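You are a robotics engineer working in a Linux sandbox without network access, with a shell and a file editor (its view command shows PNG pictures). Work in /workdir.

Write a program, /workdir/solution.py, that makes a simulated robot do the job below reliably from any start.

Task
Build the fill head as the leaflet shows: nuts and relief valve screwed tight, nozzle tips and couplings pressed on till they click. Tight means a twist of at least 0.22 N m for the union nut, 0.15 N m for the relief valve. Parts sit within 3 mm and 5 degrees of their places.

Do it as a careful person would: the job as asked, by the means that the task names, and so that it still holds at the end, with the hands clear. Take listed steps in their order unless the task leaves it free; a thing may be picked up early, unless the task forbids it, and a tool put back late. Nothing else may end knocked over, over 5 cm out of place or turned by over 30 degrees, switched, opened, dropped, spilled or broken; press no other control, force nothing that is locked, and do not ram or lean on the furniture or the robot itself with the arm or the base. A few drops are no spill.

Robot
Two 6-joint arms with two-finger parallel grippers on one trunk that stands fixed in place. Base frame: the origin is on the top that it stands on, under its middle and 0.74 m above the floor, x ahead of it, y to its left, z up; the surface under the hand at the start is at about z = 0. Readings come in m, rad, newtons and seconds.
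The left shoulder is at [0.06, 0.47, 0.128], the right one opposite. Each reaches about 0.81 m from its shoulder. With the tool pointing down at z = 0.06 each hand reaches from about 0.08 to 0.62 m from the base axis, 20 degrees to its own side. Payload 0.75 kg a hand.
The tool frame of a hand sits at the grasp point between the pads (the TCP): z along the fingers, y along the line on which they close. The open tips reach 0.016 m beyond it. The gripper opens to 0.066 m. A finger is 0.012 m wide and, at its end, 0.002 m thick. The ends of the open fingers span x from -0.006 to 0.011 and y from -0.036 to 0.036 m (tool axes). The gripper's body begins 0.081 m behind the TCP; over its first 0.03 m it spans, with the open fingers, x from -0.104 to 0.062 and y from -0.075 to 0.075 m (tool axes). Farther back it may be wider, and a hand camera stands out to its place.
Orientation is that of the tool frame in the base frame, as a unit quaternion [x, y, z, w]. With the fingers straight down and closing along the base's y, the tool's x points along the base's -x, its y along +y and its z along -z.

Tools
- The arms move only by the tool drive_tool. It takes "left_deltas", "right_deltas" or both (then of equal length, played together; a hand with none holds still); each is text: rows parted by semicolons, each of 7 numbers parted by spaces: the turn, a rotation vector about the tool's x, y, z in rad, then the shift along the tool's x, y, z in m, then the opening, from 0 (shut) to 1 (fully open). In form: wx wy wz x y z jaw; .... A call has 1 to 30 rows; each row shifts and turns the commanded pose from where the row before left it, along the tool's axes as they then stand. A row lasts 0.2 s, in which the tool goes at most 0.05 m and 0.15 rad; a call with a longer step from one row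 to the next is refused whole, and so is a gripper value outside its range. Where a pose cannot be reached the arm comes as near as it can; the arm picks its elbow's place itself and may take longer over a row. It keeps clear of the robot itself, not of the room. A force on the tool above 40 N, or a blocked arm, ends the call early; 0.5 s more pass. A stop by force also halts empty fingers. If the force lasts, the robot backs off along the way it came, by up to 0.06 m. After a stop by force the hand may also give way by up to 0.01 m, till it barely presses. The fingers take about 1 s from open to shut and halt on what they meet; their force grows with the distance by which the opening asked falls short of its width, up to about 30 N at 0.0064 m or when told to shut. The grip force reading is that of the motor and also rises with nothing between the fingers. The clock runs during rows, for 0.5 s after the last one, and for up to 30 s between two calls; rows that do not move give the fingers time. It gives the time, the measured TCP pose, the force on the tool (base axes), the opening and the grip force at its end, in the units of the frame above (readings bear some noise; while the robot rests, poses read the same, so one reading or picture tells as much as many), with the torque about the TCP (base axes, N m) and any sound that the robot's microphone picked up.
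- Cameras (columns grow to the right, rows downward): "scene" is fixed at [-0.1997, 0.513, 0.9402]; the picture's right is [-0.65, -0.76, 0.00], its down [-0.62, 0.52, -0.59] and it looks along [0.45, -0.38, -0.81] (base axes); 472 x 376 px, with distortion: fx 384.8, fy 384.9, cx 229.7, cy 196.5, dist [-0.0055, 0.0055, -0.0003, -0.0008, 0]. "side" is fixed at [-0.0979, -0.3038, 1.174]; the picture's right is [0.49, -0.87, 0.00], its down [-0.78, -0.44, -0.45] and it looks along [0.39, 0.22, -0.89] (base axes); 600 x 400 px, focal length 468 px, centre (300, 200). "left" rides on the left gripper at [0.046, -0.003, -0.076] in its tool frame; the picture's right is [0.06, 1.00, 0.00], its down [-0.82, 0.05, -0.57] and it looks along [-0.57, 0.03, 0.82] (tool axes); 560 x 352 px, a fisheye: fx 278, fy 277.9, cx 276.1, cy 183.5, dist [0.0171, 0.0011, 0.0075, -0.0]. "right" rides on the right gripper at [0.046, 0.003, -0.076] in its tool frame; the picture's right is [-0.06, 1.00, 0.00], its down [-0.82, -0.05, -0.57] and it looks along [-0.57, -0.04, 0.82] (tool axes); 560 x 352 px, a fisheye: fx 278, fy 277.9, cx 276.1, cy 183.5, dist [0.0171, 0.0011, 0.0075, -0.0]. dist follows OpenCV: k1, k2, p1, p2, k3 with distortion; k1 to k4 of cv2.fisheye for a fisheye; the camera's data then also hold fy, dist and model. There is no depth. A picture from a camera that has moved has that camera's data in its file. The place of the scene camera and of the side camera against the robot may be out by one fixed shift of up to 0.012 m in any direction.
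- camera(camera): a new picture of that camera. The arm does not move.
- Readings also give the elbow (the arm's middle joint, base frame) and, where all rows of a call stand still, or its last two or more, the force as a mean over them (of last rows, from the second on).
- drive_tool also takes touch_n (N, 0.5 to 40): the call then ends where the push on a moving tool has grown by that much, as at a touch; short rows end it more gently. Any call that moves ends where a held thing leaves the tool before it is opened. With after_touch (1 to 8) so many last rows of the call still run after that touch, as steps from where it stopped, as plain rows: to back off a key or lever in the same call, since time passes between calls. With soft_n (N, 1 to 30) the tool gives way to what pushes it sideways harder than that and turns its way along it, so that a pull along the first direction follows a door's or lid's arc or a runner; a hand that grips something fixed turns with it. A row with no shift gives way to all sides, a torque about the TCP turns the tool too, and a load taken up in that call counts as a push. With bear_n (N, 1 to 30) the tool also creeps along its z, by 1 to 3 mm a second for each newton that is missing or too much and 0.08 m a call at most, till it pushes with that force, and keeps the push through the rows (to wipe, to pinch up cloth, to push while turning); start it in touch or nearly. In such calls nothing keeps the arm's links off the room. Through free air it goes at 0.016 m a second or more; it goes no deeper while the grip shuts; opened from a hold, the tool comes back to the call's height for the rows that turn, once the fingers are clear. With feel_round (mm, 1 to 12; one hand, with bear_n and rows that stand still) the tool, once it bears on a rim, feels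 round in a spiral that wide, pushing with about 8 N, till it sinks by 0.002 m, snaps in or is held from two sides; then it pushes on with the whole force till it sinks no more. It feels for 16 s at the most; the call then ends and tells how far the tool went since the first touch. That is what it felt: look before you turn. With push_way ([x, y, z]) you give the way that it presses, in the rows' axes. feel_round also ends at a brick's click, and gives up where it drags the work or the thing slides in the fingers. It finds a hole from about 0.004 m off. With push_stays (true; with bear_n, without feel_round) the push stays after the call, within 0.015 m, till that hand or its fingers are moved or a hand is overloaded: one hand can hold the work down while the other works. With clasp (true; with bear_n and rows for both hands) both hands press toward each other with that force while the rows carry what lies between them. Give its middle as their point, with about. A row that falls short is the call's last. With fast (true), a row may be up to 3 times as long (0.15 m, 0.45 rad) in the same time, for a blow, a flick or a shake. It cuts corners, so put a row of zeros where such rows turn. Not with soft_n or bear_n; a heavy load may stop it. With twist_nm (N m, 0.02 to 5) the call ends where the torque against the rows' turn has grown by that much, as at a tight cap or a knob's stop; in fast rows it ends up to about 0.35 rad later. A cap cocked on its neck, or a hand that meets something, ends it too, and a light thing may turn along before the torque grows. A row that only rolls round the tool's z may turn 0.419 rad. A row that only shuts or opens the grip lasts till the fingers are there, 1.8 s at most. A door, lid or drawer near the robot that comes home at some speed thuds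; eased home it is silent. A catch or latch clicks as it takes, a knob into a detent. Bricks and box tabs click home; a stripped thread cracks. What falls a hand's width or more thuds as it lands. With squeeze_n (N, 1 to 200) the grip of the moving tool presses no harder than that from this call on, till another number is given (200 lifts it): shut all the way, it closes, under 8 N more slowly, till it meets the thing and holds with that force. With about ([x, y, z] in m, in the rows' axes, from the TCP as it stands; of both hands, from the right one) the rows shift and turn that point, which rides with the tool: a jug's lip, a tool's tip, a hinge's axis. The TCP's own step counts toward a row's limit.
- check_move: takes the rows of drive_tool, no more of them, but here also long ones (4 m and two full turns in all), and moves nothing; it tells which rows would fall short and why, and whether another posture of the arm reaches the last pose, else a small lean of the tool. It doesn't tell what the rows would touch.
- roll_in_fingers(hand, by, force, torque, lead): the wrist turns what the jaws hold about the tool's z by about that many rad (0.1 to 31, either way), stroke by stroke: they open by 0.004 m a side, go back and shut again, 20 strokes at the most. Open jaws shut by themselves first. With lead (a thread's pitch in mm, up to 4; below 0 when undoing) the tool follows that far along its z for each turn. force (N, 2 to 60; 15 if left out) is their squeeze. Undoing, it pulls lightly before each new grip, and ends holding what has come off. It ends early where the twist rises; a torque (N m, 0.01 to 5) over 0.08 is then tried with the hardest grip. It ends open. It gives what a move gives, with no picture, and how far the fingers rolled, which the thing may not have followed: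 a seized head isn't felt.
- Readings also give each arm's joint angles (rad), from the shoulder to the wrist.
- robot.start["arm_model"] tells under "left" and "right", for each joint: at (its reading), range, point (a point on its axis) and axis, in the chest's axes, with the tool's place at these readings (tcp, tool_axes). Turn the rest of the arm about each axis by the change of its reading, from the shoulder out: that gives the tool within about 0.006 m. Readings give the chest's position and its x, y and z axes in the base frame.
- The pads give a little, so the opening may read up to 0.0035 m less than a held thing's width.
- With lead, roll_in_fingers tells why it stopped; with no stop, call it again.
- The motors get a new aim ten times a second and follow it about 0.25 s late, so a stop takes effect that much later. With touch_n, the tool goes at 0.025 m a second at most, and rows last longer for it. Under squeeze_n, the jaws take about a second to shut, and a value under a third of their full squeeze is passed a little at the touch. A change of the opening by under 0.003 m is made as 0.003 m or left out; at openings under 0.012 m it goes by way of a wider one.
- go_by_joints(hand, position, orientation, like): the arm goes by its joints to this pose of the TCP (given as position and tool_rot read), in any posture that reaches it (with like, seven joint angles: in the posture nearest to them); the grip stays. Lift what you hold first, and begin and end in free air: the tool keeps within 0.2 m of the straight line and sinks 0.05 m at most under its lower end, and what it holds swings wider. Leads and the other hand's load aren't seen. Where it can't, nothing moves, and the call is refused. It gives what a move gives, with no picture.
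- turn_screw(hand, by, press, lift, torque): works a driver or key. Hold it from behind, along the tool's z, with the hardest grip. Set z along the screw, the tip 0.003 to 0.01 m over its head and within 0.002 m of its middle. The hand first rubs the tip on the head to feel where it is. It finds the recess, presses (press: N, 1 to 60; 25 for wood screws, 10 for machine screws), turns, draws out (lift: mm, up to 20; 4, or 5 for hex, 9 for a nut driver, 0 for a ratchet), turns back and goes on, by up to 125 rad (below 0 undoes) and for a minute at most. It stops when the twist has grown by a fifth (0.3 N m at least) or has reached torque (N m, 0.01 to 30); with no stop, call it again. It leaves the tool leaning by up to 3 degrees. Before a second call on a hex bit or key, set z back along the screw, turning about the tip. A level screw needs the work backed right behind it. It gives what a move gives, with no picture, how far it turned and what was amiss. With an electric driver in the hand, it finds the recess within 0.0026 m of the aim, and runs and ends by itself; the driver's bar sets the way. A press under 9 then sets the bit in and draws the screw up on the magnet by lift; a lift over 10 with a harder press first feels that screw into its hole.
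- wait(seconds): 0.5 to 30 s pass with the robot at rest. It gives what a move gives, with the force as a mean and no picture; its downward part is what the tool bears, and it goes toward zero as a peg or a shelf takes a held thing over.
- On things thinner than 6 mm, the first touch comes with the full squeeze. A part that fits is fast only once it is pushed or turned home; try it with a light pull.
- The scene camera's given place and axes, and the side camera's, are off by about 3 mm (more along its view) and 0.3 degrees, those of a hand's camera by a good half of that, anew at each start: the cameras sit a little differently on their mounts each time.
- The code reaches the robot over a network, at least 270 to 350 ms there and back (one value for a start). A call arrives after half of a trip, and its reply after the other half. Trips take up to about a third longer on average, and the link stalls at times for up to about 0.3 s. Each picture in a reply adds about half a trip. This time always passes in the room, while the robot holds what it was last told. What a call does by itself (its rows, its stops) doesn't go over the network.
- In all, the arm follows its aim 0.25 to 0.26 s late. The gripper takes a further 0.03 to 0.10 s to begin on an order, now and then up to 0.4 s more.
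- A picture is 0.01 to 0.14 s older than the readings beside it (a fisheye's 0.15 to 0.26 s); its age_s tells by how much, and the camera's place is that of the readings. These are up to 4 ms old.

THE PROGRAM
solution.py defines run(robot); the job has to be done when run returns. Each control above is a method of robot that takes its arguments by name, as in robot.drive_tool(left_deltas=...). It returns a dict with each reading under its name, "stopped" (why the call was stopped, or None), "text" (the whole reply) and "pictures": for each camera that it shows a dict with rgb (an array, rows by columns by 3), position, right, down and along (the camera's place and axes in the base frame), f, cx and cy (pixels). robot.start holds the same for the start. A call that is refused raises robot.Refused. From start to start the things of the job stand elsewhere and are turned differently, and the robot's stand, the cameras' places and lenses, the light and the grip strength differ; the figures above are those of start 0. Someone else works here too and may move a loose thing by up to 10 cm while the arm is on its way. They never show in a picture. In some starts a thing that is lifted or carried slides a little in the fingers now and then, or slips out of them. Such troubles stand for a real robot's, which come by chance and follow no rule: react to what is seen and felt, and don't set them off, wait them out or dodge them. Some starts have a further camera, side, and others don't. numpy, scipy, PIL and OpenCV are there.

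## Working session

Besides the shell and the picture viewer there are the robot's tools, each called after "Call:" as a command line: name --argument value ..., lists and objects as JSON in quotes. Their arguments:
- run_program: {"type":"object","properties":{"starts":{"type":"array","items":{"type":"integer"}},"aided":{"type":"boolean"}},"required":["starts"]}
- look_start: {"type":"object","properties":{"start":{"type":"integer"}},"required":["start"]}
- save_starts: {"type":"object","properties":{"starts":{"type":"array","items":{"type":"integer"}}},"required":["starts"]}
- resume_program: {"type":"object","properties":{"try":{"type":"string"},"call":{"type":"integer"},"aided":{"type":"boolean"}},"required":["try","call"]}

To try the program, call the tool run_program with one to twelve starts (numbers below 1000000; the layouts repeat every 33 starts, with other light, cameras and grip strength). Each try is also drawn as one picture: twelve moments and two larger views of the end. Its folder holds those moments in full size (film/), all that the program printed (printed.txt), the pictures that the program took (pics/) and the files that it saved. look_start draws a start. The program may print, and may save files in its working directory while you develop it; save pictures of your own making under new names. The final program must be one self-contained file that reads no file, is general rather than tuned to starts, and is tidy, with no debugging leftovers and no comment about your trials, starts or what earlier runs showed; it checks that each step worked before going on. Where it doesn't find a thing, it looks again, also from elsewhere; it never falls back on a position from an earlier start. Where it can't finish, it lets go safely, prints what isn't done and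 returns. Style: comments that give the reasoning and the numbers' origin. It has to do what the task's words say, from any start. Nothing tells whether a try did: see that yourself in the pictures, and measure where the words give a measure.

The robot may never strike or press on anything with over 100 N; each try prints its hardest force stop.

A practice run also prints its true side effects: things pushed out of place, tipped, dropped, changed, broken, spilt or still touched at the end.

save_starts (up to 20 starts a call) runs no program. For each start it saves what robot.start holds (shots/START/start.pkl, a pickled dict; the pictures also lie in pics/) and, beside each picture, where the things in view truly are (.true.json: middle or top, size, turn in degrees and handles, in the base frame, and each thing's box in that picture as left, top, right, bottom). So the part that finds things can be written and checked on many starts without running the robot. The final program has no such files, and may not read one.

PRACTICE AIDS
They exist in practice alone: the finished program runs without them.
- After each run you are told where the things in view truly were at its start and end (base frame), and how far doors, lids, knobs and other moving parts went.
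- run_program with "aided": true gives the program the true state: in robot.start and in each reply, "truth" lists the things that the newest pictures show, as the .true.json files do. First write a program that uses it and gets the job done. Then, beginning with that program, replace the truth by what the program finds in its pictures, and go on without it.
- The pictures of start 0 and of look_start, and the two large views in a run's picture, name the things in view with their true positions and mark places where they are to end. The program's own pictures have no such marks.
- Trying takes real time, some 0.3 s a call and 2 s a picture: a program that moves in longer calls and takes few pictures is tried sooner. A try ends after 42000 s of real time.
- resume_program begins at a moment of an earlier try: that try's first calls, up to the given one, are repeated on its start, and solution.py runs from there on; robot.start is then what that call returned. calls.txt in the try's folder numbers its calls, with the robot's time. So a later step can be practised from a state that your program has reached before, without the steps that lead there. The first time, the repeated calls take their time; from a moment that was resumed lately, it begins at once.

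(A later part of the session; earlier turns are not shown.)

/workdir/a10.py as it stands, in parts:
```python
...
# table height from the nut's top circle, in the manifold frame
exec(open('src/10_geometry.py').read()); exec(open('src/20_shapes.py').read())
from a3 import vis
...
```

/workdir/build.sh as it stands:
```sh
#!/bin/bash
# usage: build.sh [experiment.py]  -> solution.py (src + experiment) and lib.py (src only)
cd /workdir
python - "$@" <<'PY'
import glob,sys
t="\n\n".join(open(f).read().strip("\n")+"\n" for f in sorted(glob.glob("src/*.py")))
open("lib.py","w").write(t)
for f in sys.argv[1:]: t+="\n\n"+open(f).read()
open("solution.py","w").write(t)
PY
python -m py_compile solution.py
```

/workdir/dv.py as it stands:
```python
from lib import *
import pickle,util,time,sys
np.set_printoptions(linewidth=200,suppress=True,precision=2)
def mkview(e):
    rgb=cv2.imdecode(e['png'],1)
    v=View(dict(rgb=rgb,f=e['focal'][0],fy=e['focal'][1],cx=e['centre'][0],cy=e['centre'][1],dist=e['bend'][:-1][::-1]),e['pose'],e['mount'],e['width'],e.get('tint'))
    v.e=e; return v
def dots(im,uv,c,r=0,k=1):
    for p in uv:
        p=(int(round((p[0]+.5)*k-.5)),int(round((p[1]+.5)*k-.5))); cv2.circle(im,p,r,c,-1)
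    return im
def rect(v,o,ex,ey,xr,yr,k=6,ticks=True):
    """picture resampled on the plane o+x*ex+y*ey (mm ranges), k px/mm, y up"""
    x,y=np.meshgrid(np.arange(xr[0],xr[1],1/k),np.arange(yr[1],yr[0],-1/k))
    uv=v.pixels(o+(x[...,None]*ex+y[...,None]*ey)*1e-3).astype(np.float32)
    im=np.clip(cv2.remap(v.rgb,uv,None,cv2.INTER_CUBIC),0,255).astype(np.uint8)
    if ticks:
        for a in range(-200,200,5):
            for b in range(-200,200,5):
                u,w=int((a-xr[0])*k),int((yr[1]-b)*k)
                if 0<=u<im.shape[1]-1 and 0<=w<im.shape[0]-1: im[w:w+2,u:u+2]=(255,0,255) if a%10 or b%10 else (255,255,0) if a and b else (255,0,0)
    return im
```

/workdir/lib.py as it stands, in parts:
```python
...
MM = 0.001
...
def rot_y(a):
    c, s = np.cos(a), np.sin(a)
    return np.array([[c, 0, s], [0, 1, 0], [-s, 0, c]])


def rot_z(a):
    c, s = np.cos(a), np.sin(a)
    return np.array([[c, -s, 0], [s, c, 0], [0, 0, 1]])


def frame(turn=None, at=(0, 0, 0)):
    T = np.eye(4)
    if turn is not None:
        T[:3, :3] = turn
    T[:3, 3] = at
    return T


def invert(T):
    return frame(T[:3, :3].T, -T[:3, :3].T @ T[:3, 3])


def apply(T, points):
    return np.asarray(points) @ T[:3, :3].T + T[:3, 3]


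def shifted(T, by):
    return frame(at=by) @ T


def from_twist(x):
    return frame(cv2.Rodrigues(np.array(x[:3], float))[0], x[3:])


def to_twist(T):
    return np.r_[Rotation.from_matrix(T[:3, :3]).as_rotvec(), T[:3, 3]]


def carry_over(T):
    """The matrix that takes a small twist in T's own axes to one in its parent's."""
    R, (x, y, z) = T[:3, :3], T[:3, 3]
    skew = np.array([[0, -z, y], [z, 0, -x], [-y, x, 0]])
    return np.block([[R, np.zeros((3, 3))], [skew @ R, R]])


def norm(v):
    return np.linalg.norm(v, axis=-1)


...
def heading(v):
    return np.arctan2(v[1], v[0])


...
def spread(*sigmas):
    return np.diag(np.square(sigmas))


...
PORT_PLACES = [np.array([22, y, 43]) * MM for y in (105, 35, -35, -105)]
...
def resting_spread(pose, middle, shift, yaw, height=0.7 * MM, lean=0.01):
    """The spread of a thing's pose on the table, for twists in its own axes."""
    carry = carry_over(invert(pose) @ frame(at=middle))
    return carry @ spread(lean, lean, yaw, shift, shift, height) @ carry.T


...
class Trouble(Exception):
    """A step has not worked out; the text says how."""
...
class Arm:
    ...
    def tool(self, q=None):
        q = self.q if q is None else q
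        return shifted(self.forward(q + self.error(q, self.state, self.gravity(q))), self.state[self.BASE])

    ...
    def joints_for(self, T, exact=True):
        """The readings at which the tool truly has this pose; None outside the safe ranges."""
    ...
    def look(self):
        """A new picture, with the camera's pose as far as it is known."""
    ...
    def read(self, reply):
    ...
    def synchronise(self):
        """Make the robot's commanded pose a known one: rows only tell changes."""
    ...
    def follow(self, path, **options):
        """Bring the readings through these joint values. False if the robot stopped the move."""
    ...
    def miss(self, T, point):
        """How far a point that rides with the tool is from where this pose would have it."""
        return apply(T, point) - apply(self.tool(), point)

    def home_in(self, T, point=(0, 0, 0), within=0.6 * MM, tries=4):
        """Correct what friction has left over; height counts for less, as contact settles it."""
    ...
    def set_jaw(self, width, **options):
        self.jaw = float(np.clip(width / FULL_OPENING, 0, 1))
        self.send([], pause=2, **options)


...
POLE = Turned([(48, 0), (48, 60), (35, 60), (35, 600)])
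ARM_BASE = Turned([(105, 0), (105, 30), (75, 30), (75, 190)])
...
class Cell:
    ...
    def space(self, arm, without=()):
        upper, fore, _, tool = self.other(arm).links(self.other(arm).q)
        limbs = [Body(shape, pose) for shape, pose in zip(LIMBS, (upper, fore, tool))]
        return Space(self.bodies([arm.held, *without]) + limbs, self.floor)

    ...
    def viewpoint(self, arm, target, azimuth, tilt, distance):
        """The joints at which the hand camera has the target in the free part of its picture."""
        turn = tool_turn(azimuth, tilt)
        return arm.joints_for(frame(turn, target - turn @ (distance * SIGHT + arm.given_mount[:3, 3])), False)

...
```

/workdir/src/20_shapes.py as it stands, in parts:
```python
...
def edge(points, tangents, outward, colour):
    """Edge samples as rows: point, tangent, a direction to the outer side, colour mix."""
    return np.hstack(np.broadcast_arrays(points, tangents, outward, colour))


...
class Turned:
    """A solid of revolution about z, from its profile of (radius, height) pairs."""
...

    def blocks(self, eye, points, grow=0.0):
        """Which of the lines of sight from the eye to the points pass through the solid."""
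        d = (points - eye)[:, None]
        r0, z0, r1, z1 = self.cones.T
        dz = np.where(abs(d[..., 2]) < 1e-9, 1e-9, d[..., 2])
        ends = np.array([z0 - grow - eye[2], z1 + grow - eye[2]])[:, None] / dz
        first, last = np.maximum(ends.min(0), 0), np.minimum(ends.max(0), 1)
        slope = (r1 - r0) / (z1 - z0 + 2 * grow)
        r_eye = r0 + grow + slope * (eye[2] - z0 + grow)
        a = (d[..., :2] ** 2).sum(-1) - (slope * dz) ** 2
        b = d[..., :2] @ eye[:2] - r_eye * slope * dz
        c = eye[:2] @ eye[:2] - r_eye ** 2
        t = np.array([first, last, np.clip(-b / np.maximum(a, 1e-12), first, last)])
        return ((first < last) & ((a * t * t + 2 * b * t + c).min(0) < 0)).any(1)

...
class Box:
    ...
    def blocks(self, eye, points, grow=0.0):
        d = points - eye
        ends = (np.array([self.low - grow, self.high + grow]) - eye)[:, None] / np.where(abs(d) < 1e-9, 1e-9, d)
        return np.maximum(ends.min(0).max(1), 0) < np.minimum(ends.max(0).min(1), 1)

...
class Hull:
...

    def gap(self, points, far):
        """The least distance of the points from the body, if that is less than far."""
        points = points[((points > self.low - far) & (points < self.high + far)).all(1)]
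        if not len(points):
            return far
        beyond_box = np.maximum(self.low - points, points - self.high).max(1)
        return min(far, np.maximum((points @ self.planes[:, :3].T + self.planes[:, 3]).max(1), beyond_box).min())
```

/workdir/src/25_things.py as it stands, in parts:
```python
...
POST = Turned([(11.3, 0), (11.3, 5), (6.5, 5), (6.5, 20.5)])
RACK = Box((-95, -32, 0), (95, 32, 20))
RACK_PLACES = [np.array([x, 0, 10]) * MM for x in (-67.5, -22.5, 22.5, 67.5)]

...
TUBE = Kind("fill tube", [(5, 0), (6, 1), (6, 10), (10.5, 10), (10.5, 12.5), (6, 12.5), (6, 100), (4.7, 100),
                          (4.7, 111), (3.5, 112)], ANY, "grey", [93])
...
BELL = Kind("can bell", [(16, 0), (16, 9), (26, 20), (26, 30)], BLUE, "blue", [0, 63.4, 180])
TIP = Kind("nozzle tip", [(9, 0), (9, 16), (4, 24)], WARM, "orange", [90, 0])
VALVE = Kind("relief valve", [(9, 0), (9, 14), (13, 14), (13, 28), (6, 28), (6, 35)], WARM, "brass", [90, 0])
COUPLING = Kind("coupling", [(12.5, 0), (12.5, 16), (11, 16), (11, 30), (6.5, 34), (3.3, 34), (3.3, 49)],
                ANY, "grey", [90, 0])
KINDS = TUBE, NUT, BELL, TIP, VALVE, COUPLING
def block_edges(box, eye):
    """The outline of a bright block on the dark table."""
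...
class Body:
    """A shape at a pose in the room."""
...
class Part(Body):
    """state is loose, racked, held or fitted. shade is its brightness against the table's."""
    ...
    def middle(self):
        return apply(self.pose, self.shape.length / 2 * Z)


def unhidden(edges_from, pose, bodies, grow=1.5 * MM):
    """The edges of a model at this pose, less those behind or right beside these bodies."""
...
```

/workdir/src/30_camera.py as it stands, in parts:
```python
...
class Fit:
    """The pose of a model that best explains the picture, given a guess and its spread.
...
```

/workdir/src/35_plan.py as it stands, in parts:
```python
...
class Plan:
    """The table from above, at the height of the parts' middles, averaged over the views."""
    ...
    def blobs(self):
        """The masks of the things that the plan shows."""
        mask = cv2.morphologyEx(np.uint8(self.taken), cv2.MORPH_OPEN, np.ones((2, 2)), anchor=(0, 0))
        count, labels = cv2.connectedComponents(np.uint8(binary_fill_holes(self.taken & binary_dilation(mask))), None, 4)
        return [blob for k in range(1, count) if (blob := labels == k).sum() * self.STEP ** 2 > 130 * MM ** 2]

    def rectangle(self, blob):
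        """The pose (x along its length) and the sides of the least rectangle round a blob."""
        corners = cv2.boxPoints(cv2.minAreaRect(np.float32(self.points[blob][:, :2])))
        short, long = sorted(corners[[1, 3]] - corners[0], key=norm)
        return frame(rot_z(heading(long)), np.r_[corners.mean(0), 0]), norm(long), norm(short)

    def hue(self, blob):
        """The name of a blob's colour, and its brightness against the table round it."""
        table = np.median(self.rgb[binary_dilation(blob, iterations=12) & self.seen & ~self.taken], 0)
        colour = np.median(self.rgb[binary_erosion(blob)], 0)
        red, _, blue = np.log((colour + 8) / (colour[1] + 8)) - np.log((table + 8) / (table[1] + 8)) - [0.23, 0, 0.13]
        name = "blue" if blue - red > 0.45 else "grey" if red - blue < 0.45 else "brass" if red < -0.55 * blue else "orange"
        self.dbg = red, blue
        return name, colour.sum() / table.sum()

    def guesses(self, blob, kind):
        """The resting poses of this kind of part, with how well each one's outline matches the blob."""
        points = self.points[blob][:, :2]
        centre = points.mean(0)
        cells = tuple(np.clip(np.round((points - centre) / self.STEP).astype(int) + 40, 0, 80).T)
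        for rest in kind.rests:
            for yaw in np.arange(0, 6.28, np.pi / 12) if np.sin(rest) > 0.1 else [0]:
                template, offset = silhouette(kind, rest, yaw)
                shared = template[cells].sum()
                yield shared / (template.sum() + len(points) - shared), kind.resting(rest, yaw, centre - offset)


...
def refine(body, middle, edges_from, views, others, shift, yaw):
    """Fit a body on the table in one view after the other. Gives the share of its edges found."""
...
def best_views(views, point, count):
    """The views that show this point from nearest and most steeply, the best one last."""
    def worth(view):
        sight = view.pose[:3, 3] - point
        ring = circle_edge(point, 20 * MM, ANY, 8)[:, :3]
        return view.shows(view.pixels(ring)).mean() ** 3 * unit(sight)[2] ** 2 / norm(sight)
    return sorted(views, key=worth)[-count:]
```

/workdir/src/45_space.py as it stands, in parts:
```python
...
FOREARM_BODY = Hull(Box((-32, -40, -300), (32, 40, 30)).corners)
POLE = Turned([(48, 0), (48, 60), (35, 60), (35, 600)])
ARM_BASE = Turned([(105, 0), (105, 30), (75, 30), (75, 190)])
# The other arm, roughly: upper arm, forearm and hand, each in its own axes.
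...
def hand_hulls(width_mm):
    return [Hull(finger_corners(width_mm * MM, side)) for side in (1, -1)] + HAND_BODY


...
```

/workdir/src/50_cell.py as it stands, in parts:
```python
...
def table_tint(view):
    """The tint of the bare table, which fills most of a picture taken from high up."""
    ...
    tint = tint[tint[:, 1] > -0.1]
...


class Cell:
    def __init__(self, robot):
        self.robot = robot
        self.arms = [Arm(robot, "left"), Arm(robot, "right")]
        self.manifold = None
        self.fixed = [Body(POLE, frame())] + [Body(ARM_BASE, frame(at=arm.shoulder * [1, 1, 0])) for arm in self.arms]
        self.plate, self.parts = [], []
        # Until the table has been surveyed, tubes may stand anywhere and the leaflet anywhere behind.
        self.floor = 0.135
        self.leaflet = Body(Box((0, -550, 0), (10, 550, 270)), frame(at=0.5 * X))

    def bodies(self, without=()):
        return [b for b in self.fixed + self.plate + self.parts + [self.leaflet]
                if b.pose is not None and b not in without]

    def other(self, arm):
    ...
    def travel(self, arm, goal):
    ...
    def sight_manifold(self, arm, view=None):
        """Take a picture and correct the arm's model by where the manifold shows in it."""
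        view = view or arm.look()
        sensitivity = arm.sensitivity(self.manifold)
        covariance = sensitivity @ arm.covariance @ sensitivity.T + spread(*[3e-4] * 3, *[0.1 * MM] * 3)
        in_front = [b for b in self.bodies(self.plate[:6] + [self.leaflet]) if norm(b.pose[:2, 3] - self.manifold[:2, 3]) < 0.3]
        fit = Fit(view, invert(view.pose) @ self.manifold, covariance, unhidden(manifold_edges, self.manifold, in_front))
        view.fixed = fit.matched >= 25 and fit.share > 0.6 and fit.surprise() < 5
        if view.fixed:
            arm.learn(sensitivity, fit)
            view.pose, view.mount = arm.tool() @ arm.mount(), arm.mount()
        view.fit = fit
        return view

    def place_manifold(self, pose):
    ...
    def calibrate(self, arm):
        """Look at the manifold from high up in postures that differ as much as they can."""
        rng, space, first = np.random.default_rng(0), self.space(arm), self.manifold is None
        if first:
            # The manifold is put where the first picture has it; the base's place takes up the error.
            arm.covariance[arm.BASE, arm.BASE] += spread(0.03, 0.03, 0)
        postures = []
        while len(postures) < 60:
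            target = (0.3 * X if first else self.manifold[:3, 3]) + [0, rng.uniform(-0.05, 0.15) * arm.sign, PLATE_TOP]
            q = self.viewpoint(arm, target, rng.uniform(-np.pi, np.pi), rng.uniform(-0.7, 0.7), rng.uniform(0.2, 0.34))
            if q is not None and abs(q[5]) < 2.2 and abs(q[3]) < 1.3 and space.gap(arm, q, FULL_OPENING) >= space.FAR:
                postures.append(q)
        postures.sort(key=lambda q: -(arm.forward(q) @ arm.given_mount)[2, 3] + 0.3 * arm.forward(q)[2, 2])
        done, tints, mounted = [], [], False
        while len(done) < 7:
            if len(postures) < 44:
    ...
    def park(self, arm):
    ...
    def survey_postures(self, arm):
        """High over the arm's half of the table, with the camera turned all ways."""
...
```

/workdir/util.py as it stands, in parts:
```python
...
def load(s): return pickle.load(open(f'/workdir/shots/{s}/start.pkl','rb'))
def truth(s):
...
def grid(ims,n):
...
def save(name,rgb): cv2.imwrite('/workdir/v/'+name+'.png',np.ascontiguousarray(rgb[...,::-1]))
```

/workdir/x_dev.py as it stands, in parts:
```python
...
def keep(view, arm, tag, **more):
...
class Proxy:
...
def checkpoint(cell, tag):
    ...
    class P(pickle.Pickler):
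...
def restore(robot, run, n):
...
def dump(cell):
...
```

```bash
cd /workdir && python - <<'EOF'
p='src/25_things.py'; t=open(p).read()
t=t.replace("[(9, 0), (9, 16), (4, 24)]","[(9, 0), (9, 16.3), (4.2, 24)]").replace("(13, 28), (6, 28), (6, 35)","(13, 26.5), (6, 26.5), (6, 35)")
t=t.replace("[(12.5, 0), (12.5, 16), (11, 16), (11, 30), (6.5, 34), (3.3, 34), (3.3, 49)]","[(12.4, 0), (12.4, 16.5), (10.5, 16.5), (10.5, 30), (6.5, 33), (3.2, 33), (3.2, 48.5)]")
t=t.replace("RACK_PLACES =","# The leaflet leans back by about 30 degrees on a flat foot; its origin is the middle of its lower edge.\nLEAFLET, LEAFLET_FOOT, LEAFLET_LEAN = Box((0, -220, 0), (4, 220, 310)), Box((0, -220, 0), (190, 220, 4)), 0.49\nRACK_PLACES =")
open(p,'w').write(t)
p='src/20_shapes.py'; t=open(p).read()
t=t.replace('''    def gap(self, points, far):''','''    def blocks(self, eye, points, grow=0.0):
        rate, outside = (points - eye) @ self.planes[:, :3].T, self.planes[:, :3] @ eye + self.planes[:, 3] - grow
        crossing = -outside / np.where(abs(rate) < 1e-9, 1e-9, rate)
        return np.where(rate < 0, crossing, 0).max(1, initial=0) < np.where(rate >= 0, crossing, 1).min(1, initial=1)

    def gap(self, points, far):''')
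open(p,'w').write(t)
p='src/35_plan.py'; t=open(p).read()
t=t.replace("        self.dbg = red, blue\n","")
t=t.replace('''    def guesses(self''','''    def apart(self, blob):
        """Whether bare table is seen round most of a blob."""
        ring = binary_dilation(np.pad(blob, 4), iterations=4) & ~binary_dilation(np.pad(blob, 4))
        return np.pad(self.seen & ~self.taken, 4)[ring].mean() > 0.5

    def guesses(self''')
t+='''

def identify(plan, blob, views, others):
    """The part that a blob is, with the share of its edges that were found; or None."""
    hue, shade = plan.hue(blob)
    guesses = sorted(((match, kind, pose) for kind in KINDS if kind.hue == hue for match, pose in plan.guesses(blob, kind)),
                     key=lambda guess: -guess[0])
    best, tried = None, []
    for match, kind, pose in guesses:
        if match < max(0.4, guesses[0][0] - 0.15) or len(tried) == 5:
            break
        if any(kind is other.shape and pose[:3, 2] @ other.pose[:3, 2] > 0.92 for other in tried):
            continue
        part = Part(kind, pose, shade=shade)
        tried.append(part)
        part.clarity = refine(part, part.middle(), kind.edges, best_views(views, part.middle(), 2), others, 2.5 * MM, 0.15)
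        if part.clarity > (best.clarity if best else 0.3):
            best = part
    return best
'''
t=t.replace('"""The part that a blob is, with the share of its edges that were found; or None."""','"""The part, in the resting pose, whose edges the views show most clearly at a blob; or None."""')
open(p,'w').write(t)
p='src/50_cell.py'; t=open(p).read()
t=t.replace('''        self.fixed = [Body(POLE, frame())] + [Body(ARM_BASE, frame(at=arm.shoulder * [1, 1, 0])) for arm in self.arms]
        self.plate, self.parts = [], []
''','''        self.plate, self.parts, self.rack = [], [], []
''')
t=t.replace("self.leaflet = Body(Box((0, -550, 0), (10, 550, 270)), frame(at=0.5 * X))","self.leaflet = [Body(Box((0, -550, 0), (10, 550, 270)), frame(at=0.5 * X))]")
t=t.replace('''        return [b for b in self.fixed + self.plate + self.parts + [self.leaflet]
                if b.pose is not None and b not in without]
''','''        stand = [Body(ARM_BASE, frame(at=(arm.shoulder + arm.state[arm.BASE]) * [1, 1, 0])) for arm in self.arms]
        return [b for b in [Body(POLE, frame())] + stand + self.plate + self.rack + self.leaflet + self.parts
                if b not in without]
''')
t=t.replace("self.bodies(self.plate[:6] + [self.leaflet])","self.bodies(self.plate[:6] + self.leaflet)")
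t=t.replace('''        if first:
            error = arm.state[arm.BASE] * [1, 1, 0]
            arm.state[arm.BASE] -= error
            self.place_manifold(shifted(self.manifold, -error))
''','''        # Put the room's origin back where the robot has its own, as well as the arms so far tell.
        calibrated = [arm] if first else self.arms
        error = np.mean([each.state[each.BASE] for each in calibrated], 0) * [1, 1, 0]
        for each in calibrated:
            each.state[each.BASE] -= error
        self.place_manifold(shifted(self.manifold, -error))
''')
t+='''
    # ---- the loose things

    def survey(self):
        views = []
        for arm in self.arms:
            for q in self.survey_postures(arm):
                self.travel(arm, q)
                views.append(self.sight_manifold(arm))
            self.park(arm)
        self.take_stock(views)
        self.floor = 0.0

    def take_stock(self, views):
        known = self.bodies(self.parts + self.rack + self.leaflet)
        plan = Plan(views, known)
        for blob in plan.blobs():
            pose, length, width = plan.rectangle(blob)
            if 0.39 < length < 0.48 and 0.5 < pose[0, 3] < 0.8 and width > 0.08:
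                turn = rot_z((heading(pose[:3, 1]) + np.pi / 2) % np.pi - np.pi / 2)
                foot = frame(turn, pose[:3, 3] - turn[:, 0] * width / 2)
                self.leaflet = [Body(LEAFLET_FOOT, foot), Body(LEAFLET, foot @ frame(rot_y(LEAFLET_LEAN)))]
            elif not plan.apart(blob):
                continue
            elif abs(length - 0.195) < 0.02 and abs(width - 0.067) < 0.015:
                rack = Body(RACK, pose)
                rack.clarity = refine(rack, pose[:3, 3], lambda eye: block_edges(RACK, eye), best_views(views, pose[:3, 3], 3), known, 3 * MM, 0.03)
                self.rack = [rack]
                self.parts += [Part(TUBE, frame(at=apply(rack.pose, place)), "racked") for place in RACK_PLACES]
            elif length < 0.13 and (part := identify(plan, blob, views, known)):
                self.parts.append(part)
'''
open(p,'w').write(t)
EOF
./build.sh && cat > t2.py <<'EOF'
from dv import *
for s in (0,1,3):
  D=pickle.load(open(f'runs/009_start{s}/log.pkl','rb')); M=D['manifold']; t=time.time()
  V=[mkview(e) for e in D['log'] if e['tag']=='survey']
  T={k:np.median([table_tint(v) for v in V if v.e['side']==k],0) for k in('left','right')}
  for v in V: v.table_tint=T[v.e['side']]
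  class R: start=util.load(s)
  c=Cell(R); c.place_manifold(M); c.take_stock(V); tr=util.truth(s)
  print([x[11:14]*1e3 for x in D['states']],c.leaflet[0].pose[:2,3],c.rack[0].clarity)
  for p in c.parts:
    g=min(tr,key=lambda t:norm(t['centre']-p.middle()))
    print(p.shape.name[-5:],'%.2f'%getattr(p,'clarity',0),np.round((p.middle()-g['centre'])*1e3,1) if norm(p.middle()-g['centre'])<.02 else '%.2f'%p.shade,end='; ')
  print(time.time()-t)
EOF
python t2.py
```

```text
[array([ 0.  ,  0.  , -0.17]), array([9.27, 1.14, 1.14])] [ 0.52 -0.07] 0.5895748651618519
n nut 0.88 [ 3.5 -2.1  0.1];  tube 0.50 0.75;  bell 0.90 [ 4.5 -1.5  0.2]; pling 0.65 0.66; valve 0.64 1.03; e tip 0.78 [ 3.2 -2.9 -0.1];  tube 0.00 [ 2.4 -1.7  1.5];  tube 0.00 [ 1.8 -1.8  1.8];  tube 0.00 [ 1.3 -0.8  2.2];  tube 0.00 [ 1.7 -0.8  2.5]; e tip 0.89 [ 3.7 -0.9  0.2];  bell 0.92 [ 5.2 -0.4  0.5];  bell 0.93 [ 3.  -0.6  1. ]; pling 0.72 2.02; e tip 0.88 [ 4.  -1.9  0.2]; n nut 0.91 [ 4.8 -2.8  0.5]; n nut 0.87 [ 4.6 -2.   0.4]; e tip 0.91 [ 3.8 -1.   0. ];  bell 0.92 [ 2.3  0.2 -0.5]; n nut 0.90 [ 5.3 -2.8  0.4]; 7.507409572601318
[array([0.  , 0.  , 0.42]), array([-1.02,  6.92, -0.25])] [ 0.54 -0.01] 0.6412261135677143
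e tip 0.84 [0.3 2.1 0.3]; pling 0.75 1.49;  bell 0.89 [1. 3. 1.]; e tip 0.80 [ 0.4  3.1 -0.2]; n nut 0.81 [2.  2.8 0.3]; n nut 0.91 [-0.   2.4  0.1]; n nut 0.91 [-2.3  3.1 -0.2];  tube 0.00 [-1.9  2.7  2.4];  tube 0.00 [-2.3  3.   2.2];  tube 0.00 [-1.7  3.4  1.9];  tube 0.00 [-2.1  2.7  1.7]; valve 0.55 1.27; e tip 0.88 [ 0.9  3.  -0.3];  bell 0.91 [ 1.3  4.7 -0.4]; n nut 0.86 [-0.2  3.4  0.2];  bell 0.92 [-1.1  3.2  0.6]; pling 0.44 0.70; e tip 0.86 [-1.5  3.6  0. ];  bell 0.90 [-1.5  5.5 -1.1]; 7.390237331390381
[array([0.  , 0.  , 0.51]), array([11.61,  3.62, -1.13])] [0.52 0.08] 0.6319374491342867
 tube 0.00 1.00;  tube 0.00 1.00;  tube 0.00 1.00;  tube 0.00 1.00; n nut 0.94 [13.  -0.1  0.2]; e tip 0.82 [13.3  1.5  0.1]; pling 0.76 1.28; e tip 0.89 [14.3  1.8  0. ]; valve 0.64 1.10;  tube 0.00 [13.6 -0.6 -0.1];  tube 0.00 [12.9 -0.8  0.8];  tube 0.00 [13.3  0.   1.7];  tube 0.00 [12.6 -0.2  2.6]; pling 0.56 0.65;  bell 0.92 [10.3  1.4 -0.2];  bell 0.90 [14.   2.4  0.9]; n nut 0.95 [14.4  1.9 -0.1]; n nut 0.91 [13.6  0.7  0.4]; n nut 0.92 [13.6  0.5 -0.1];  bell 0.96 [12.   1.9  0.6]; e tip 0.86 [11.4  0.2  0.1]; e tip 0.91 [10.6  1.6 -0.1];  bell 0.94 [11.8  2.1 -0.3]; 8.433744668960571
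```

```bash
cd /workdir && cat > t5.py <<'EOF'
from dv import *
D=pickle.load(open('runs/010_start0/log.pkl','rb')); V=[mkview(e) for e in D['log'][:5]]
D=pickle.load(open('runs/009_start0/log.pkl','rb')); V+=best_views([mkview(e) for e in D['log']],np.array([.32,.277,0]),4)
R=[]
for l in (95,96,97,98):
 for w in (32,32.5,33,34):
  for h in (19,20,21):
    B=Box((-l,-w,0),(l,w,h)); pose=frame(rot_z(np.radians(88)),(.3205,.277,0)); m=0
    for v in V: m+=max(0,Fit(v,invert(v.pose)@pose,resting_spread(pose,pose[:3,3],.001,.005,.0002,.002),lambda e:block_edges(B,e)).merit)
    R.append((round(m),l,w,h))
print(sorted(R)[-5:])
EOF
python t5.py
```

```text
[(258, 97, 33, 19), (260, 96, 33, 21), (264, 95, 32.5, 21), (265, 96, 33, 20), (280, 96, 32.5, 21)]
```

```bash
cd /workdir && python - <<'EOF'
p='src/25_things.py'; t=open(p).read()
t=t.replace("RACK = Box((-95, -32, 0), (95, 32, 20))","RACK = Box((-96, -32.5, 0), (96, 32.5, 20.5))")
open(p,'w').write(t)
p='src/45_space.py'; t=open(p).read()
t=t.replace("POLE = Turned([(48, 0), (48, 60), (35, 60), (35, 600)])","POLE = Turned([(60, 0), (60, 45), (40, 45), (40, 600)])").replace("ARM_BASE = Turned([(105, 0), (105, 30), (75, 30), (75, 190)])","ARM_BASE = Turned([(108, 0), (108, 22), (75, 22), (75, 190)])")
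open(p,'w').write(t)
p='src/35_plan.py'; t=open(p).read()
t=t.replace("def identify(plan, blob, views, others):","def identify(plan, blob, kinds, views, others):").replace("for kind in KINDS if kind.hue","for kind in kinds if kind.hue")
open(p,'w').write(t)
p='src/50_cell.py'; t=open(p).read()
t=t.replace("identify(plan, blob, views, known)","identify(plan, blob, KINDS[1:], views, known)")
t=t.replace("abs(width - 0.067) < 0.015:","abs(width - 0.067) < 0.015 and blob.sum() * plan.STEP ** 2 > 0.8 * length * width:")
open(p,'w').write(t)
EOF
cat > src/60_hands.py <<'EOF'
# --------------------------------------------------------------------------
# Taking parts up and setting them down.
# --------------------------------------------------------------------------

def grip_pose(height, lean, depth):
    """A part's pose in the tool, held at this height of its axis and this far past the TCP.

    At lean 0 its axis points back at the wrist; a lean above 0 turns its top to the fisheye.
    """
    turn = rot_y(np.pi - lean)
    return frame(turn, np.array([3 * MM, 0, depth]) - height * turn[:, 2])


class Hands(Cell):
    def line(self, arm, start, end):
        """The joints along a straight move of the tool; None if some of it is out of reach."""
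        move = to_twist(invert(start) @ end)
        count = 1 + int(norm(move[3:]) / (20 * MM) + norm(move[:3]) / 0.2)
        path = [arm.joints_for(start @ from_twist(move * (k + 1) / count)) for k in range(count)]
        return None if any(q is None for q in path) else path

    def glide(self, arm, end, step=12 * MM, **options):
        path = self.line(arm, arm.tool(arm.aim), end)
        if path is None:
            raise Trouble("out of the " + arm.side + " arm's reach")
        return arm.follow(path, step=step, **options)

    def sight_held(self, arm, view, shift=1.5 * MM, lean=0.05):
        """Fit the held part in the picture; the pads leave it free to slide and swing between them."""
        kind, camera = arm.held.shape, invert(view.mount)
        fingers = [Body(hull, frame()) for hull in hand_hulls(round(arm.width / MM) + 2)[:2]]
        carry = carry_over(invert(arm.grip) @ frame(at=8 * MM * Z))
        covariance = carry @ spread(0.015, lean, 0.015, shift, 0.4 * MM, shift) @ carry.T
        return Fit(view, camera @ arm.grip, covariance, unhidden(kind.edges, arm.grip, fingers, 0.3 * MM), view.lit)
EOF
cat > x_base.py <<'EOF'
def run(robot):
    robot = Proxy(robot); cell = Hands(robot); L, R = cell.arms
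    try:
        for arm in cell.arms: arm.synchronise()
        cell.park(R)
        for arm in cell.arms:
            cell.calibrate(arm); cell.park(arm)
        cell.survey(); checkpoint(cell, 'survey'); print(robot.n, cell.manifold[:3, 3] * 1e3)
        for i, p in enumerate(cell.parts): print(i, p.shape.name, p.middle() * 1e3, round(np.degrees(heading(p.pose[:3, 2]))), round(getattr(p, 'clarity', 0), 2), round(p.shade, 2))
    finally:
        dump(cell)
EOF
./build.sh x_dev.py x_base.py
```

```text
(no output)
```

Call:
run_program --starts '[0]'

```text
start 0: the program ran to its end; ended at 258 s after 108 calls; force stops 0; side effects: none; picture: runs/011_start0/film.png
truly, at the start (base frame, m): fill tube middle [0.319, 0.345, 0.066], turned -92.0 degrees; can bell middle [0.364, -0.358, 0.015], turned 137.0 degrees; fill tube middle [0.318, 0.3, 0.066], turned -92.0 degrees; can bell middle [0.578, -0.431, 0.015], turned -54.0 degrees; fill tube middle [0.316, 0.256, 0.066], turned -92.0 degrees; can bell middle [0.346, -0.628, 0.015], turned -25.0 degrees; fill tube middle [0.314, 0.211, 0.066], turned -92.0 degrees; can bell middle [0.146, -0.215, 0.015], turned 42.0 degrees; union nut middle [0.078, 0.276, 0.009], turned -59.0 degrees; nozzle tip middle [0.31, -0.492, 0.009], turned -25.0 degrees; union nut middle [0.428, 0.018, 0.009], turned -163.0 degrees; nozzle tip middle [0.421, -0.251, 0.009], turned -155.0 degrees; union nut middle [0.587, 0.28, 0.009], turned 36.0 degrees; nozzle tip middle [0.25, -0.299, 0.009], turned -113.0 degrees; union nut middle [0.459, 0.182, 0.009], turned -136.0 degrees; nozzle tip middle [0.476, -0.373, 0.009], turned -123.0 degrees
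truly, at the end (base frame, m): fill tube middle [0.319, 0.345, 0.066], turned -92.0 degrees; can bell middle [0.364, -0.358, 0.015], turned 137.0 degrees; fill tube middle [0.318, 0.3, 0.066], turned -92.0 degrees; can bell middle [0.578, -0.431, 0.015], turned -54.0 degrees; fill tube middle [0.316, 0.256, 0.066], turned -92.0 degrees; can bell middle [0.346, -0.628, 0.015], turned -25.0 degrees; fill tube middle [0.314, 0.211, 0.066], turned -92.0 degrees; can bell middle [0.146, -0.215, 0.015], turned 42.0 degrees; union nut middle [0.078, 0.276, 0.009], turned -59.0 degrees; nozzle tip middle [0.31, -0.492, 0.009], turned -25.0 degrees; union nut middle [0.428, 0.018, 0.009], turned -163.0 degrees; nozzle tip middle [0.421, -0.251, 0.009], turned -155.0 degrees; union nut middle [0.587, 0.28, 0.009], turned 36.0 degrees; nozzle tip middle [0.25, -0.299, 0.009], turned -113.0 degrees; union nut middle [0.459, 0.182, 0.009], turned -136.0 degrees; nozzle tip middle [0.476, -0.373, 0.009], turned -123.0 degrees
108 [309.66 -82.33   0.  ]
0 union nut [ 76.97 273.08   9.01] -17 0.9 1.68
1 can bell [ 145.29 -218.02   15.27] -144 0.9 0.56
2 coupling [ 155.68 -375.39   11.71] -28 0.65 0.62
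3 relief valve [215.4   -3.11  12.59] 75 0.65 1.03
4 nozzle tip [ 249.15 -301.48    9.27] -113 0.76 1.32
5 fill tube [312.67 208.84  65.91] 0 0 1.0
6 fill tube [314.22 253.81  65.88] 0 0 1.0
7 fill tube [315.77 298.79  65.85] 0 0 1.0
8 fill tube [317.32 343.76  65.81] 0 0 1.0
9 nozzle tip [ 309.59 -493.93    8.59] -25 0.87 1.33
10 can bell [ 346.17 -628.87   15.98] -79 0.92 0.6
11 can bell [ 363.38 -360.67   16.07] -163 0.94 0.67
12 coupling [ 423.18 -167.78   12.61] -5 0.73 2.02
13 nozzle tip [ 420.08 -252.99    9.06] -155 0.88 1.49
14 union nut [427.58  16.06   9.22] 77 0.91 2.55
15 union nut [459.93 179.47   9.44] -175 0.87 2.25
16 nozzle tip [ 475.53 -374.63    9.05] -123 0.9 1.43
17 can bell [ 576.61 -433.34   14.88] 127 0.92 0.79
18 union nut [587.32 276.92   9.43] 167 0.9 2.31
```

```bash
cd /workdir && cat > x_h.py <<'EOF'
def show(arm, tag, T=None):
    r = arm.reply; s = arm.side; t = arm.tool()
    extra = ''
    if T is not None: extra = 'miss %s rot %s' % (np.round((t[:3, 3] - T[:3, 3]) * 1e3, 1), np.round(np.degrees(to_twist(t @ invert(T))[:3]), 1))
    txt = [l for l in r['text'].split('\n') if not l.startswith(('t:', 'left_', 'right_', 'chest'))]
    print(tag, 'z %.1f' % (t[2, 3] * 1e3), extra, 'w %.1f gf %.0f F %s' % (arm.width * 1e3, arm.grip_force, np.round(arm.force)), ' '.join(txt)[:400])
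def best_spin(cell, arm, at, grip, width, rise, without, prefer=None):
    sp = cell.space(arm, without); best = None
    for a in np.arange(0, 6.28, np.pi / 12):
        T = frame(rot_z(a), at) @ invert(grip); qs = [arm.joints_for(shifted(T, h * Z)) for h in (0, rise / 2, rise)]
        if any(q is None for q in qs): continue
        g = min(sp.gap(arm, q, width) for q in qs); c = min(g, 0.012) * 200 - abs(qs[0][5] - (prefer or 0)) - abs(qs[0][3])
        if best is None or c > best[0]: best = (c, T, g, qs[0])
    if best is None: raise Trouble('no spin')
    print('spin gap %.1f' % (best[2] * 1e3), best[3]); return best[1]
def held_fit(cell, arm, v, tag, **k):
    f = cell.sight_held(arm, v, **k)
    if f.matched:
        g = v.mount @ f.pose
        print(' held', f.matched, '%.2f' % f.share, 'foot', (g[:3, 3] - arm.grip[:3, 3]) * 1e3, 'axis', np.degrees(g[:3, 2] - arm.grip[:3, 2]))
        if f.share > 0.5: arm.grip = g
    keep(v, arm, tag, samples=getattr(f, 'samples', None), grip=arm.grip)
def xpick(cell, arm, part, grip, T, opening, rise, **close):
    arm.set_jaw(opening); cell.travel(arm, arm.joints_for(shifted(T, rise * Z)))
    v = cell.sight_manifold(arm); keep(v, arm, 'prepick')
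    if part.state == 'loose':
        m = part.middle(); q = refine(part, m, part.shape.edges, [v], cell.bodies(), 2 * MM, 0.03); print(' relook %.2f' % q, (part.middle() - m) * 1e3); T = shifted(T, (part.middle() - m) * [1, 1, 0])
    cell.glide(arm, T); show(arm, 'down', T); arm.home_in(T); show(arm, 'homed', T)
    arm.set_jaw(0, **close); show(arm, 'shut', T)
    arm.held, arm.grip, part.state = part, invert(arm.tool()) @ T @ grip, 'held'; arm.grip[1, 3] = 0
    cell.glide(arm, shifted(T, rise * Z)); show(arm, 'lifted')
    held_fit(cell, arm, cell.sight_manifold(arm), 'held')
def hover(cell, arm, goal, h, tag):
    """bring the held part's foot h over goal with two looks"""
    for k in range(2):
        T = shifted(goal, h * Z) @ invert(arm.grip); cell.glide(arm, T); p = arm.tool()[:3, 3]
        v = cell.sight_manifold(arm); print(' manif', v.fit.matched, '%.2f' % v.fit.share, (arm.tool()[:3, 3] - p) * 1e3); held_fit(cell, arm, v, tag)
    T = shifted(goal, h * Z) @ invert(arm.grip); arm.home_in(T, arm.grip[:3, 3]); print(' foot miss', -arm.miss(T, arm.grip[:3, 3]) * 1e3)
def steps(cell, arm, goal, hs, **k):
    for h in hs:
        T = shifted(goal, h * MM * Z) @ invert(arm.grip); ok = cell.glide(arm, T, step=5 * MM, **k); show(arm, 'h%+.0f' % h, T)
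        if not ok or -arm.miss(T, [0, 0, 0])[2] > 0.012: break
def observe(cell, arm, p, az, tilt, d):
    cell.travel(arm, cell.viewpoint(arm, p, az, tilt, d))
EOF
cat > x_e.py <<'EOF'
def run(robot):
    robot = Proxy(robot); cell = restore(robot, '011_start0', 108); L, R = cell.arms; M = cell.manifold[:3, 3]; P = cell.parts
    try:
        port = M + PORT_PLACES[0]
        observe(cell, R, port + 0.04 * Z, 1.2, 0.45, 0.33)
        obs = lambda tag: keep(R.look(), R, tag)
        tube = P[5]; grip = grip_pose(0.092, 0, 0.004)
        xpick(cell, L, tube, grip, best_spin(cell, L, tube.pose[:3, 3], grip, 0.03, 0.04, [tube]), 0.03, 0.04)
        seat = port + 0.004 * Z
        goal = best_spin(cell, L, seat, grip, 0.03, 0.025, []) @ grip
        cell.travel(L, L.joints_for(shifted(goal, 0.025 * Z) @ invert(grip)))
        hover(cell, L, goal, 0.014, 'hover'); obs('o')
        steps(cell, L, goal, [10, 6, 2, 0, -2, -4]); obs('o')
        L.set_jaw(0.03); show(L, 'open'); L.held = None; tube.pose, tube.state = frame(at=seat), 'fitted'
        cell.glide(L, shifted(L.tool(), 0.03 * Z)); obs('o'); keep(cell.sight_manifold(L), L, 'after')
        checkpoint(cell, 'tube'); print('CK', robot.n)
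    except Trouble: traceback.print_exc()
    finally: dump(cell)
EOF
cat > sv.py <<'EOF'
# usage: sv.py run [first last] [crop] -> v/m.png of the logged views
from dv import *
L=pickle.load(open('runs/'+sys.argv[1]+'/log.pkl','rb'))['log']; idx=eval(sys.argv[2]) if len(sys.argv)>2 else range(len(L))
x0,x1,y0,y1,k=eval(sys.argv[3]) if len(sys.argv)>3 else (80,480,0,260,1); ims=[]
for i in idx:
    e=L[i]; im=cv2.resize(cv2.imdecode(e['png'],1),None,fx=k,fy=k,interpolation=cv2.INTER_CUBIC)
    if e.get('samples') is not None:
        S=e['samples']; dots(im,S[S[:,2]>0,:2],(0,255,0),0+(k>1),k); dots(im,S[S[:,2]==0,:2],(255,0,0),0+(k>1),k)
    im=np.ascontiguousarray(im[int(y0*k):int(y1*k),int(x0*k):int(x1*k)]); cv2.putText(im,'%d %s'%(i,e['tag']),(3,14),0,.5,(255,255,0),1); ims.append(im)
util.save('m',util.grid(ims,min(len(ims),max(1,1650//ims[0].shape[1]))))
EOF
./build.sh x_dev.py x_h.py x_e.py
```

```text
(no output)
```

Call:
resume_program --try "011_start0" --call 108

```text
start 0: the program ran to its end; ended at 300 s after 29 calls; force stops 0; side effects: none; picture: runs/012_start0/film.png
truly, at the start (base frame, m): fill tube middle [0.319, 0.345, 0.066], turned -92.0 degrees; can bell middle [0.364, -0.358, 0.015], turned 137.0 degrees; fill tube middle [0.318, 0.3, 0.066], turned -92.0 degrees; can bell middle [0.578, -0.431, 0.015], turned -54.0 degrees; fill tube middle [0.316, 0.256, 0.066], turned -92.0 degrees; can bell middle [0.346, -0.628, 0.015], turned -25.0 degrees; fill tube middle [0.314, 0.211, 0.066], turned -92.0 degrees; can bell middle [0.146, -0.215, 0.015], turned 42.0 degrees; union nut middle [0.078, 0.276, 0.009], turned -59.0 degrees; nozzle tip middle [0.31, -0.492, 0.009], turned -25.0 degrees; union nut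 middle [0.428, 0.018, 0.009], turned -163.0 degrees; nozzle tip middle [0.421, -0.251, 0.009], turned -155.0 degrees; union nut middle [0.587, 0.28, 0.009], turned 36.0 degrees; nozzle tip middle [0.25, -0.299, 0.009], turned -113.0 degrees; union nut middle [0.459, 0.182, 0.009], turned -136.0 degrees; nozzle tip middle [0.476, -0.373, 0.009], turned -123.0 degrees
truly, at the end (base frame, m): fill tube middle [0.319, 0.345, 0.066], turned -92.0 degrees; can bell middle [0.364, -0.358, 0.015], turned 137.0 degrees; fill tube middle [0.318, 0.3, 0.066], turned -92.0 degrees; can bell middle [0.578, -0.431, 0.015], turned -54.0 degrees; fill tube middle [0.316, 0.256, 0.066], turned -92.0 degrees; can bell middle [0.346, -0.628, 0.015], turned -25.0 degrees; fill tube middle [0.332, 0.025, 0.102], turned -93.0 degrees; can bell middle [0.146, -0.215, 0.015], turned 42.0 degrees; union nut middle [0.078, 0.276, 0.009], turned -59.0 degrees; nozzle tip middle [0.31, -0.492, 0.009], turned -25.0 degrees; union nut middle [0.428, 0.018, 0.009], turned -163.0 degrees; nozzle tip middle [0.421, -0.251, 0.009], turned -155.0 degrees; union nut middle [0.587, 0.28, 0.009], turned 36.0 degrees; nozzle tip middle [0.25, -0.299, 0.009], turned -113.0 degrees; union nut middle [0.459, 0.182, 0.009], turned -136.0 degrees; nozzle tip middle [0.476, -0.373, 0.009], turned -123.0 degrees
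spin gap 17.2 [-0.81  0.11  1.85  0.04  1.2   0.21]
down z 107.0 miss [ 0.9 -1.4  1.1] rot [-0.  -0.1 -0.1] w 30.0 gf 0 F [ 2. -1.  4.] left joints allow a turn about the tool's z of: [2.793, -3.142]
homed z 106.1 miss [0.5 0.1 0.2] rot [-0.2 -0.1 -0.3] w 30.0 gf 0 F [-0.  0. -6.] left joints allow a turn about the tool's z of: [2.793, -3.142]
shut z 107.4 miss [0.9 0.  1.5] rot [-0.2  0.  -0.1] w 10.6 gf 30 F [-1.  1. -2.] left joints allow a turn about the tool's z of: [2.793, -3.142]
lifted z 144.8  w 10.6 gf 30 F [-0.  1. -6.] left joints allow a turn about the tool's z of: [2.793, -3.142]
 held 97 0.87 foot [-1.74  0.68 -0.21] axis [ 0.2  -0.25  0.  ]
spin gap -15.5 [-1.03  0.65  0.89  0.04  1.63 -0.01]
 manif 53 0.71 [-0.08 -0.35 -0.24]
 held 97 0.86 foot [1.76 0.14 1.35] axis [-1.46 -0.08  0.02]
 manif 52 0.70 [ 0.24 -0.3   0.11]
 held 92 0.81 foot [-0.03 -0.4   0.86] axis [-0.31  0.34  0.01]
 foot miss [-0.45  0.33  0.73]
h+10 z 156.2 miss [ 0.5  0.2 -0.3] rot [-0.1  0.  -0.1] w 10.6 gf 30 F [-0.  0.  2.] left joints allow a turn about the tool's z of: [2.967, -2.967]
h+6 z 153.1 miss [ 0.5 -0.4  0.6] rot [-0.  -0.  -0.2] w 10.6 gf 30 F [ 3. -4.  6.] left joints allow a turn about the tool's z of: [2.967, -2.967]
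h+2 z 149.0 miss [ 0.1 -0.4  0.4] rot [ 0.1 -0.2 -0.1] w 10.6 gf 30 F [  5. -10.   1.] left joints allow a turn about the tool's z of: [2.967, -2.967]
h+0 z 147.2 miss [0.2 0.1 0.6] rot [ 0.2 -0.1 -0.1] w 10.6 gf 30 F [  8. -16.   4.] left joints allow a turn about the tool's z of: [2.967, -2.967]
h-2 z 146.7 miss [ 0.5 -0.1  2.2] rot [ 0.1 -0.1 -0.1] w 10.6 gf 30 F [  8. -14.   4.] left joints allow a turn about the tool's z of: [2.967, -2.967]
h-4 z 145.9 miss [ 0.5 -0.2  3.4] rot [ 0.  -0.2  0.2] w 10.6 gf 30 F [  7. -12.   3.] left joints allow a turn about the tool's z of: [2.967, -2.967]
open z 144.2  w 29.6 gf 0 F [  8. -14.   3.] left joints allow a turn about the tool's z of: [2.967, -2.967]
CK 137
```

```bash
cd /workdir && python sv.py 012_start0
```

```text
(no output)
```

View /workdir/v/m.png

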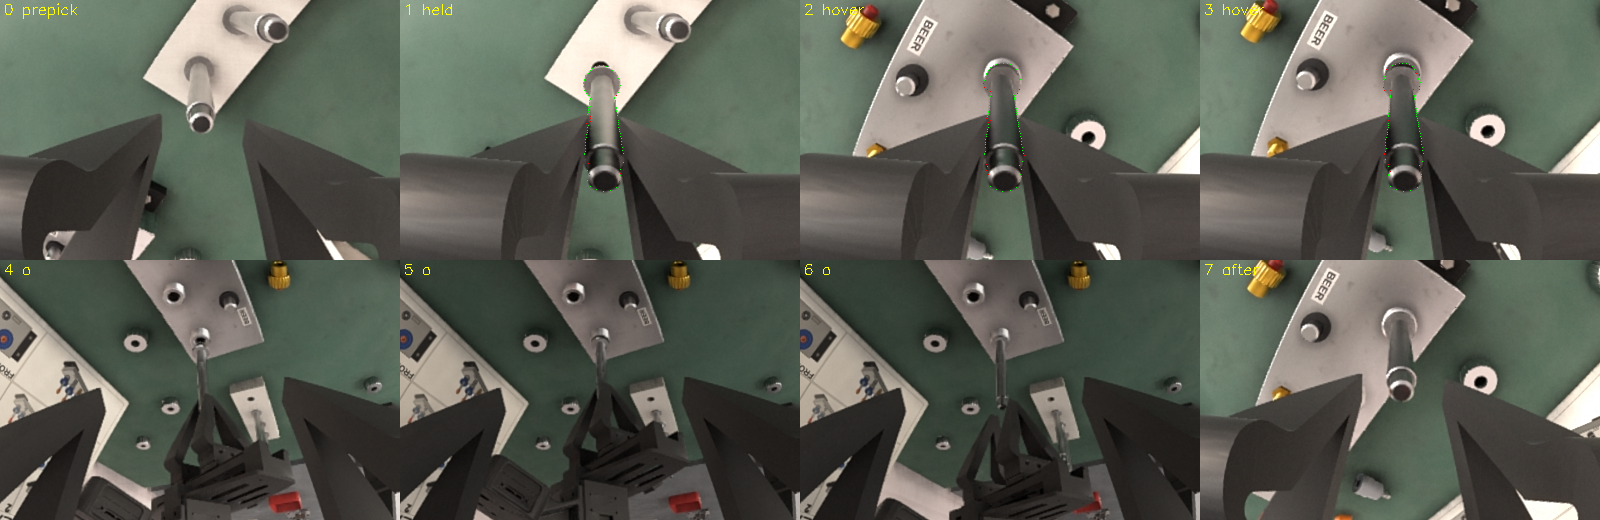

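```bash
cd /workdir && sed -i "s/('t:', 'left_', 'right_', 'chest')/('t:', 'left_', 'right_', 'chest', 'left joints', 'right joints')/" x_h.py && cat > x_e.py <<'EOF'
def run(robot):
    robot = Proxy(robot); cell = restore(robot, '012_start0', 137); L, R = cell.arms; M = cell.manifold[:3, 3]; P = cell.parts
    try:
        port = M + PORT_PLACES[0]; tube = P[5]
        observe(cell, R, port + 0.03 * Z, 0.9, 0.7, 0.33)
        obs = lambda tag: keep(R.look(), R, tag)
        grip = grip_pose(0.0, 0, 0.0); L.set_jaw(0.045)
        goal = best_spin(cell, L, port * [1, 1, 0] + 0.1 * Z, grip, 0.03, 0.025, [tube]) @ grip; goal[2, 3] = 0; L.grip = grip
        steps(cell, L, goal, [100, 86, 82, 79, 76, 73, 70, 67, 64]); obs('o')
        cell.glide(L, shifted(L.tool(), 0.11 * Z), step=0.03)
        nut = P[15]; grip = grip_pose(0.012, 0, 0.012)
        xpick(cell, L, nut, grip, best_spin(cell, L, nut.pose[:3, 3], grip, 0.05, 0.04, [nut]), 0.05, 0.04)
        goal = frame(goal[:3, :3], port * [1, 1, 0])
        cell.travel(L, L.joints_for(shifted(goal, 0.17 * Z) @ invert(grip)))
        hover(cell, L, goal, 0.163, 'hover'); obs('o')
        steps(cell, L, goal, [156, 150, 144, 138, 132, 126, 100, 75, 66]); obs('o'); hover(cell, L, goal, 0.064, 'hover')
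        checkpoint(cell, 'nut'); print('CK', robot.n)
        steps(cell, L, goal, [60, 57, 54, 52, 50]); obs('o')
        for k in range(3):
            L.read(robot.roll_in_fingers(hand='left', by=6.3, force=15, torque=0.3, lead=2)); show(L, 'roll'); obs('o'); keep(L.look(), L, 'l')
    except Trouble: traceback.print_exc()
    finally: dump(cell)
EOF
./build.sh x_dev.py x_h.py x_e.py
```

```text
(no output)
```

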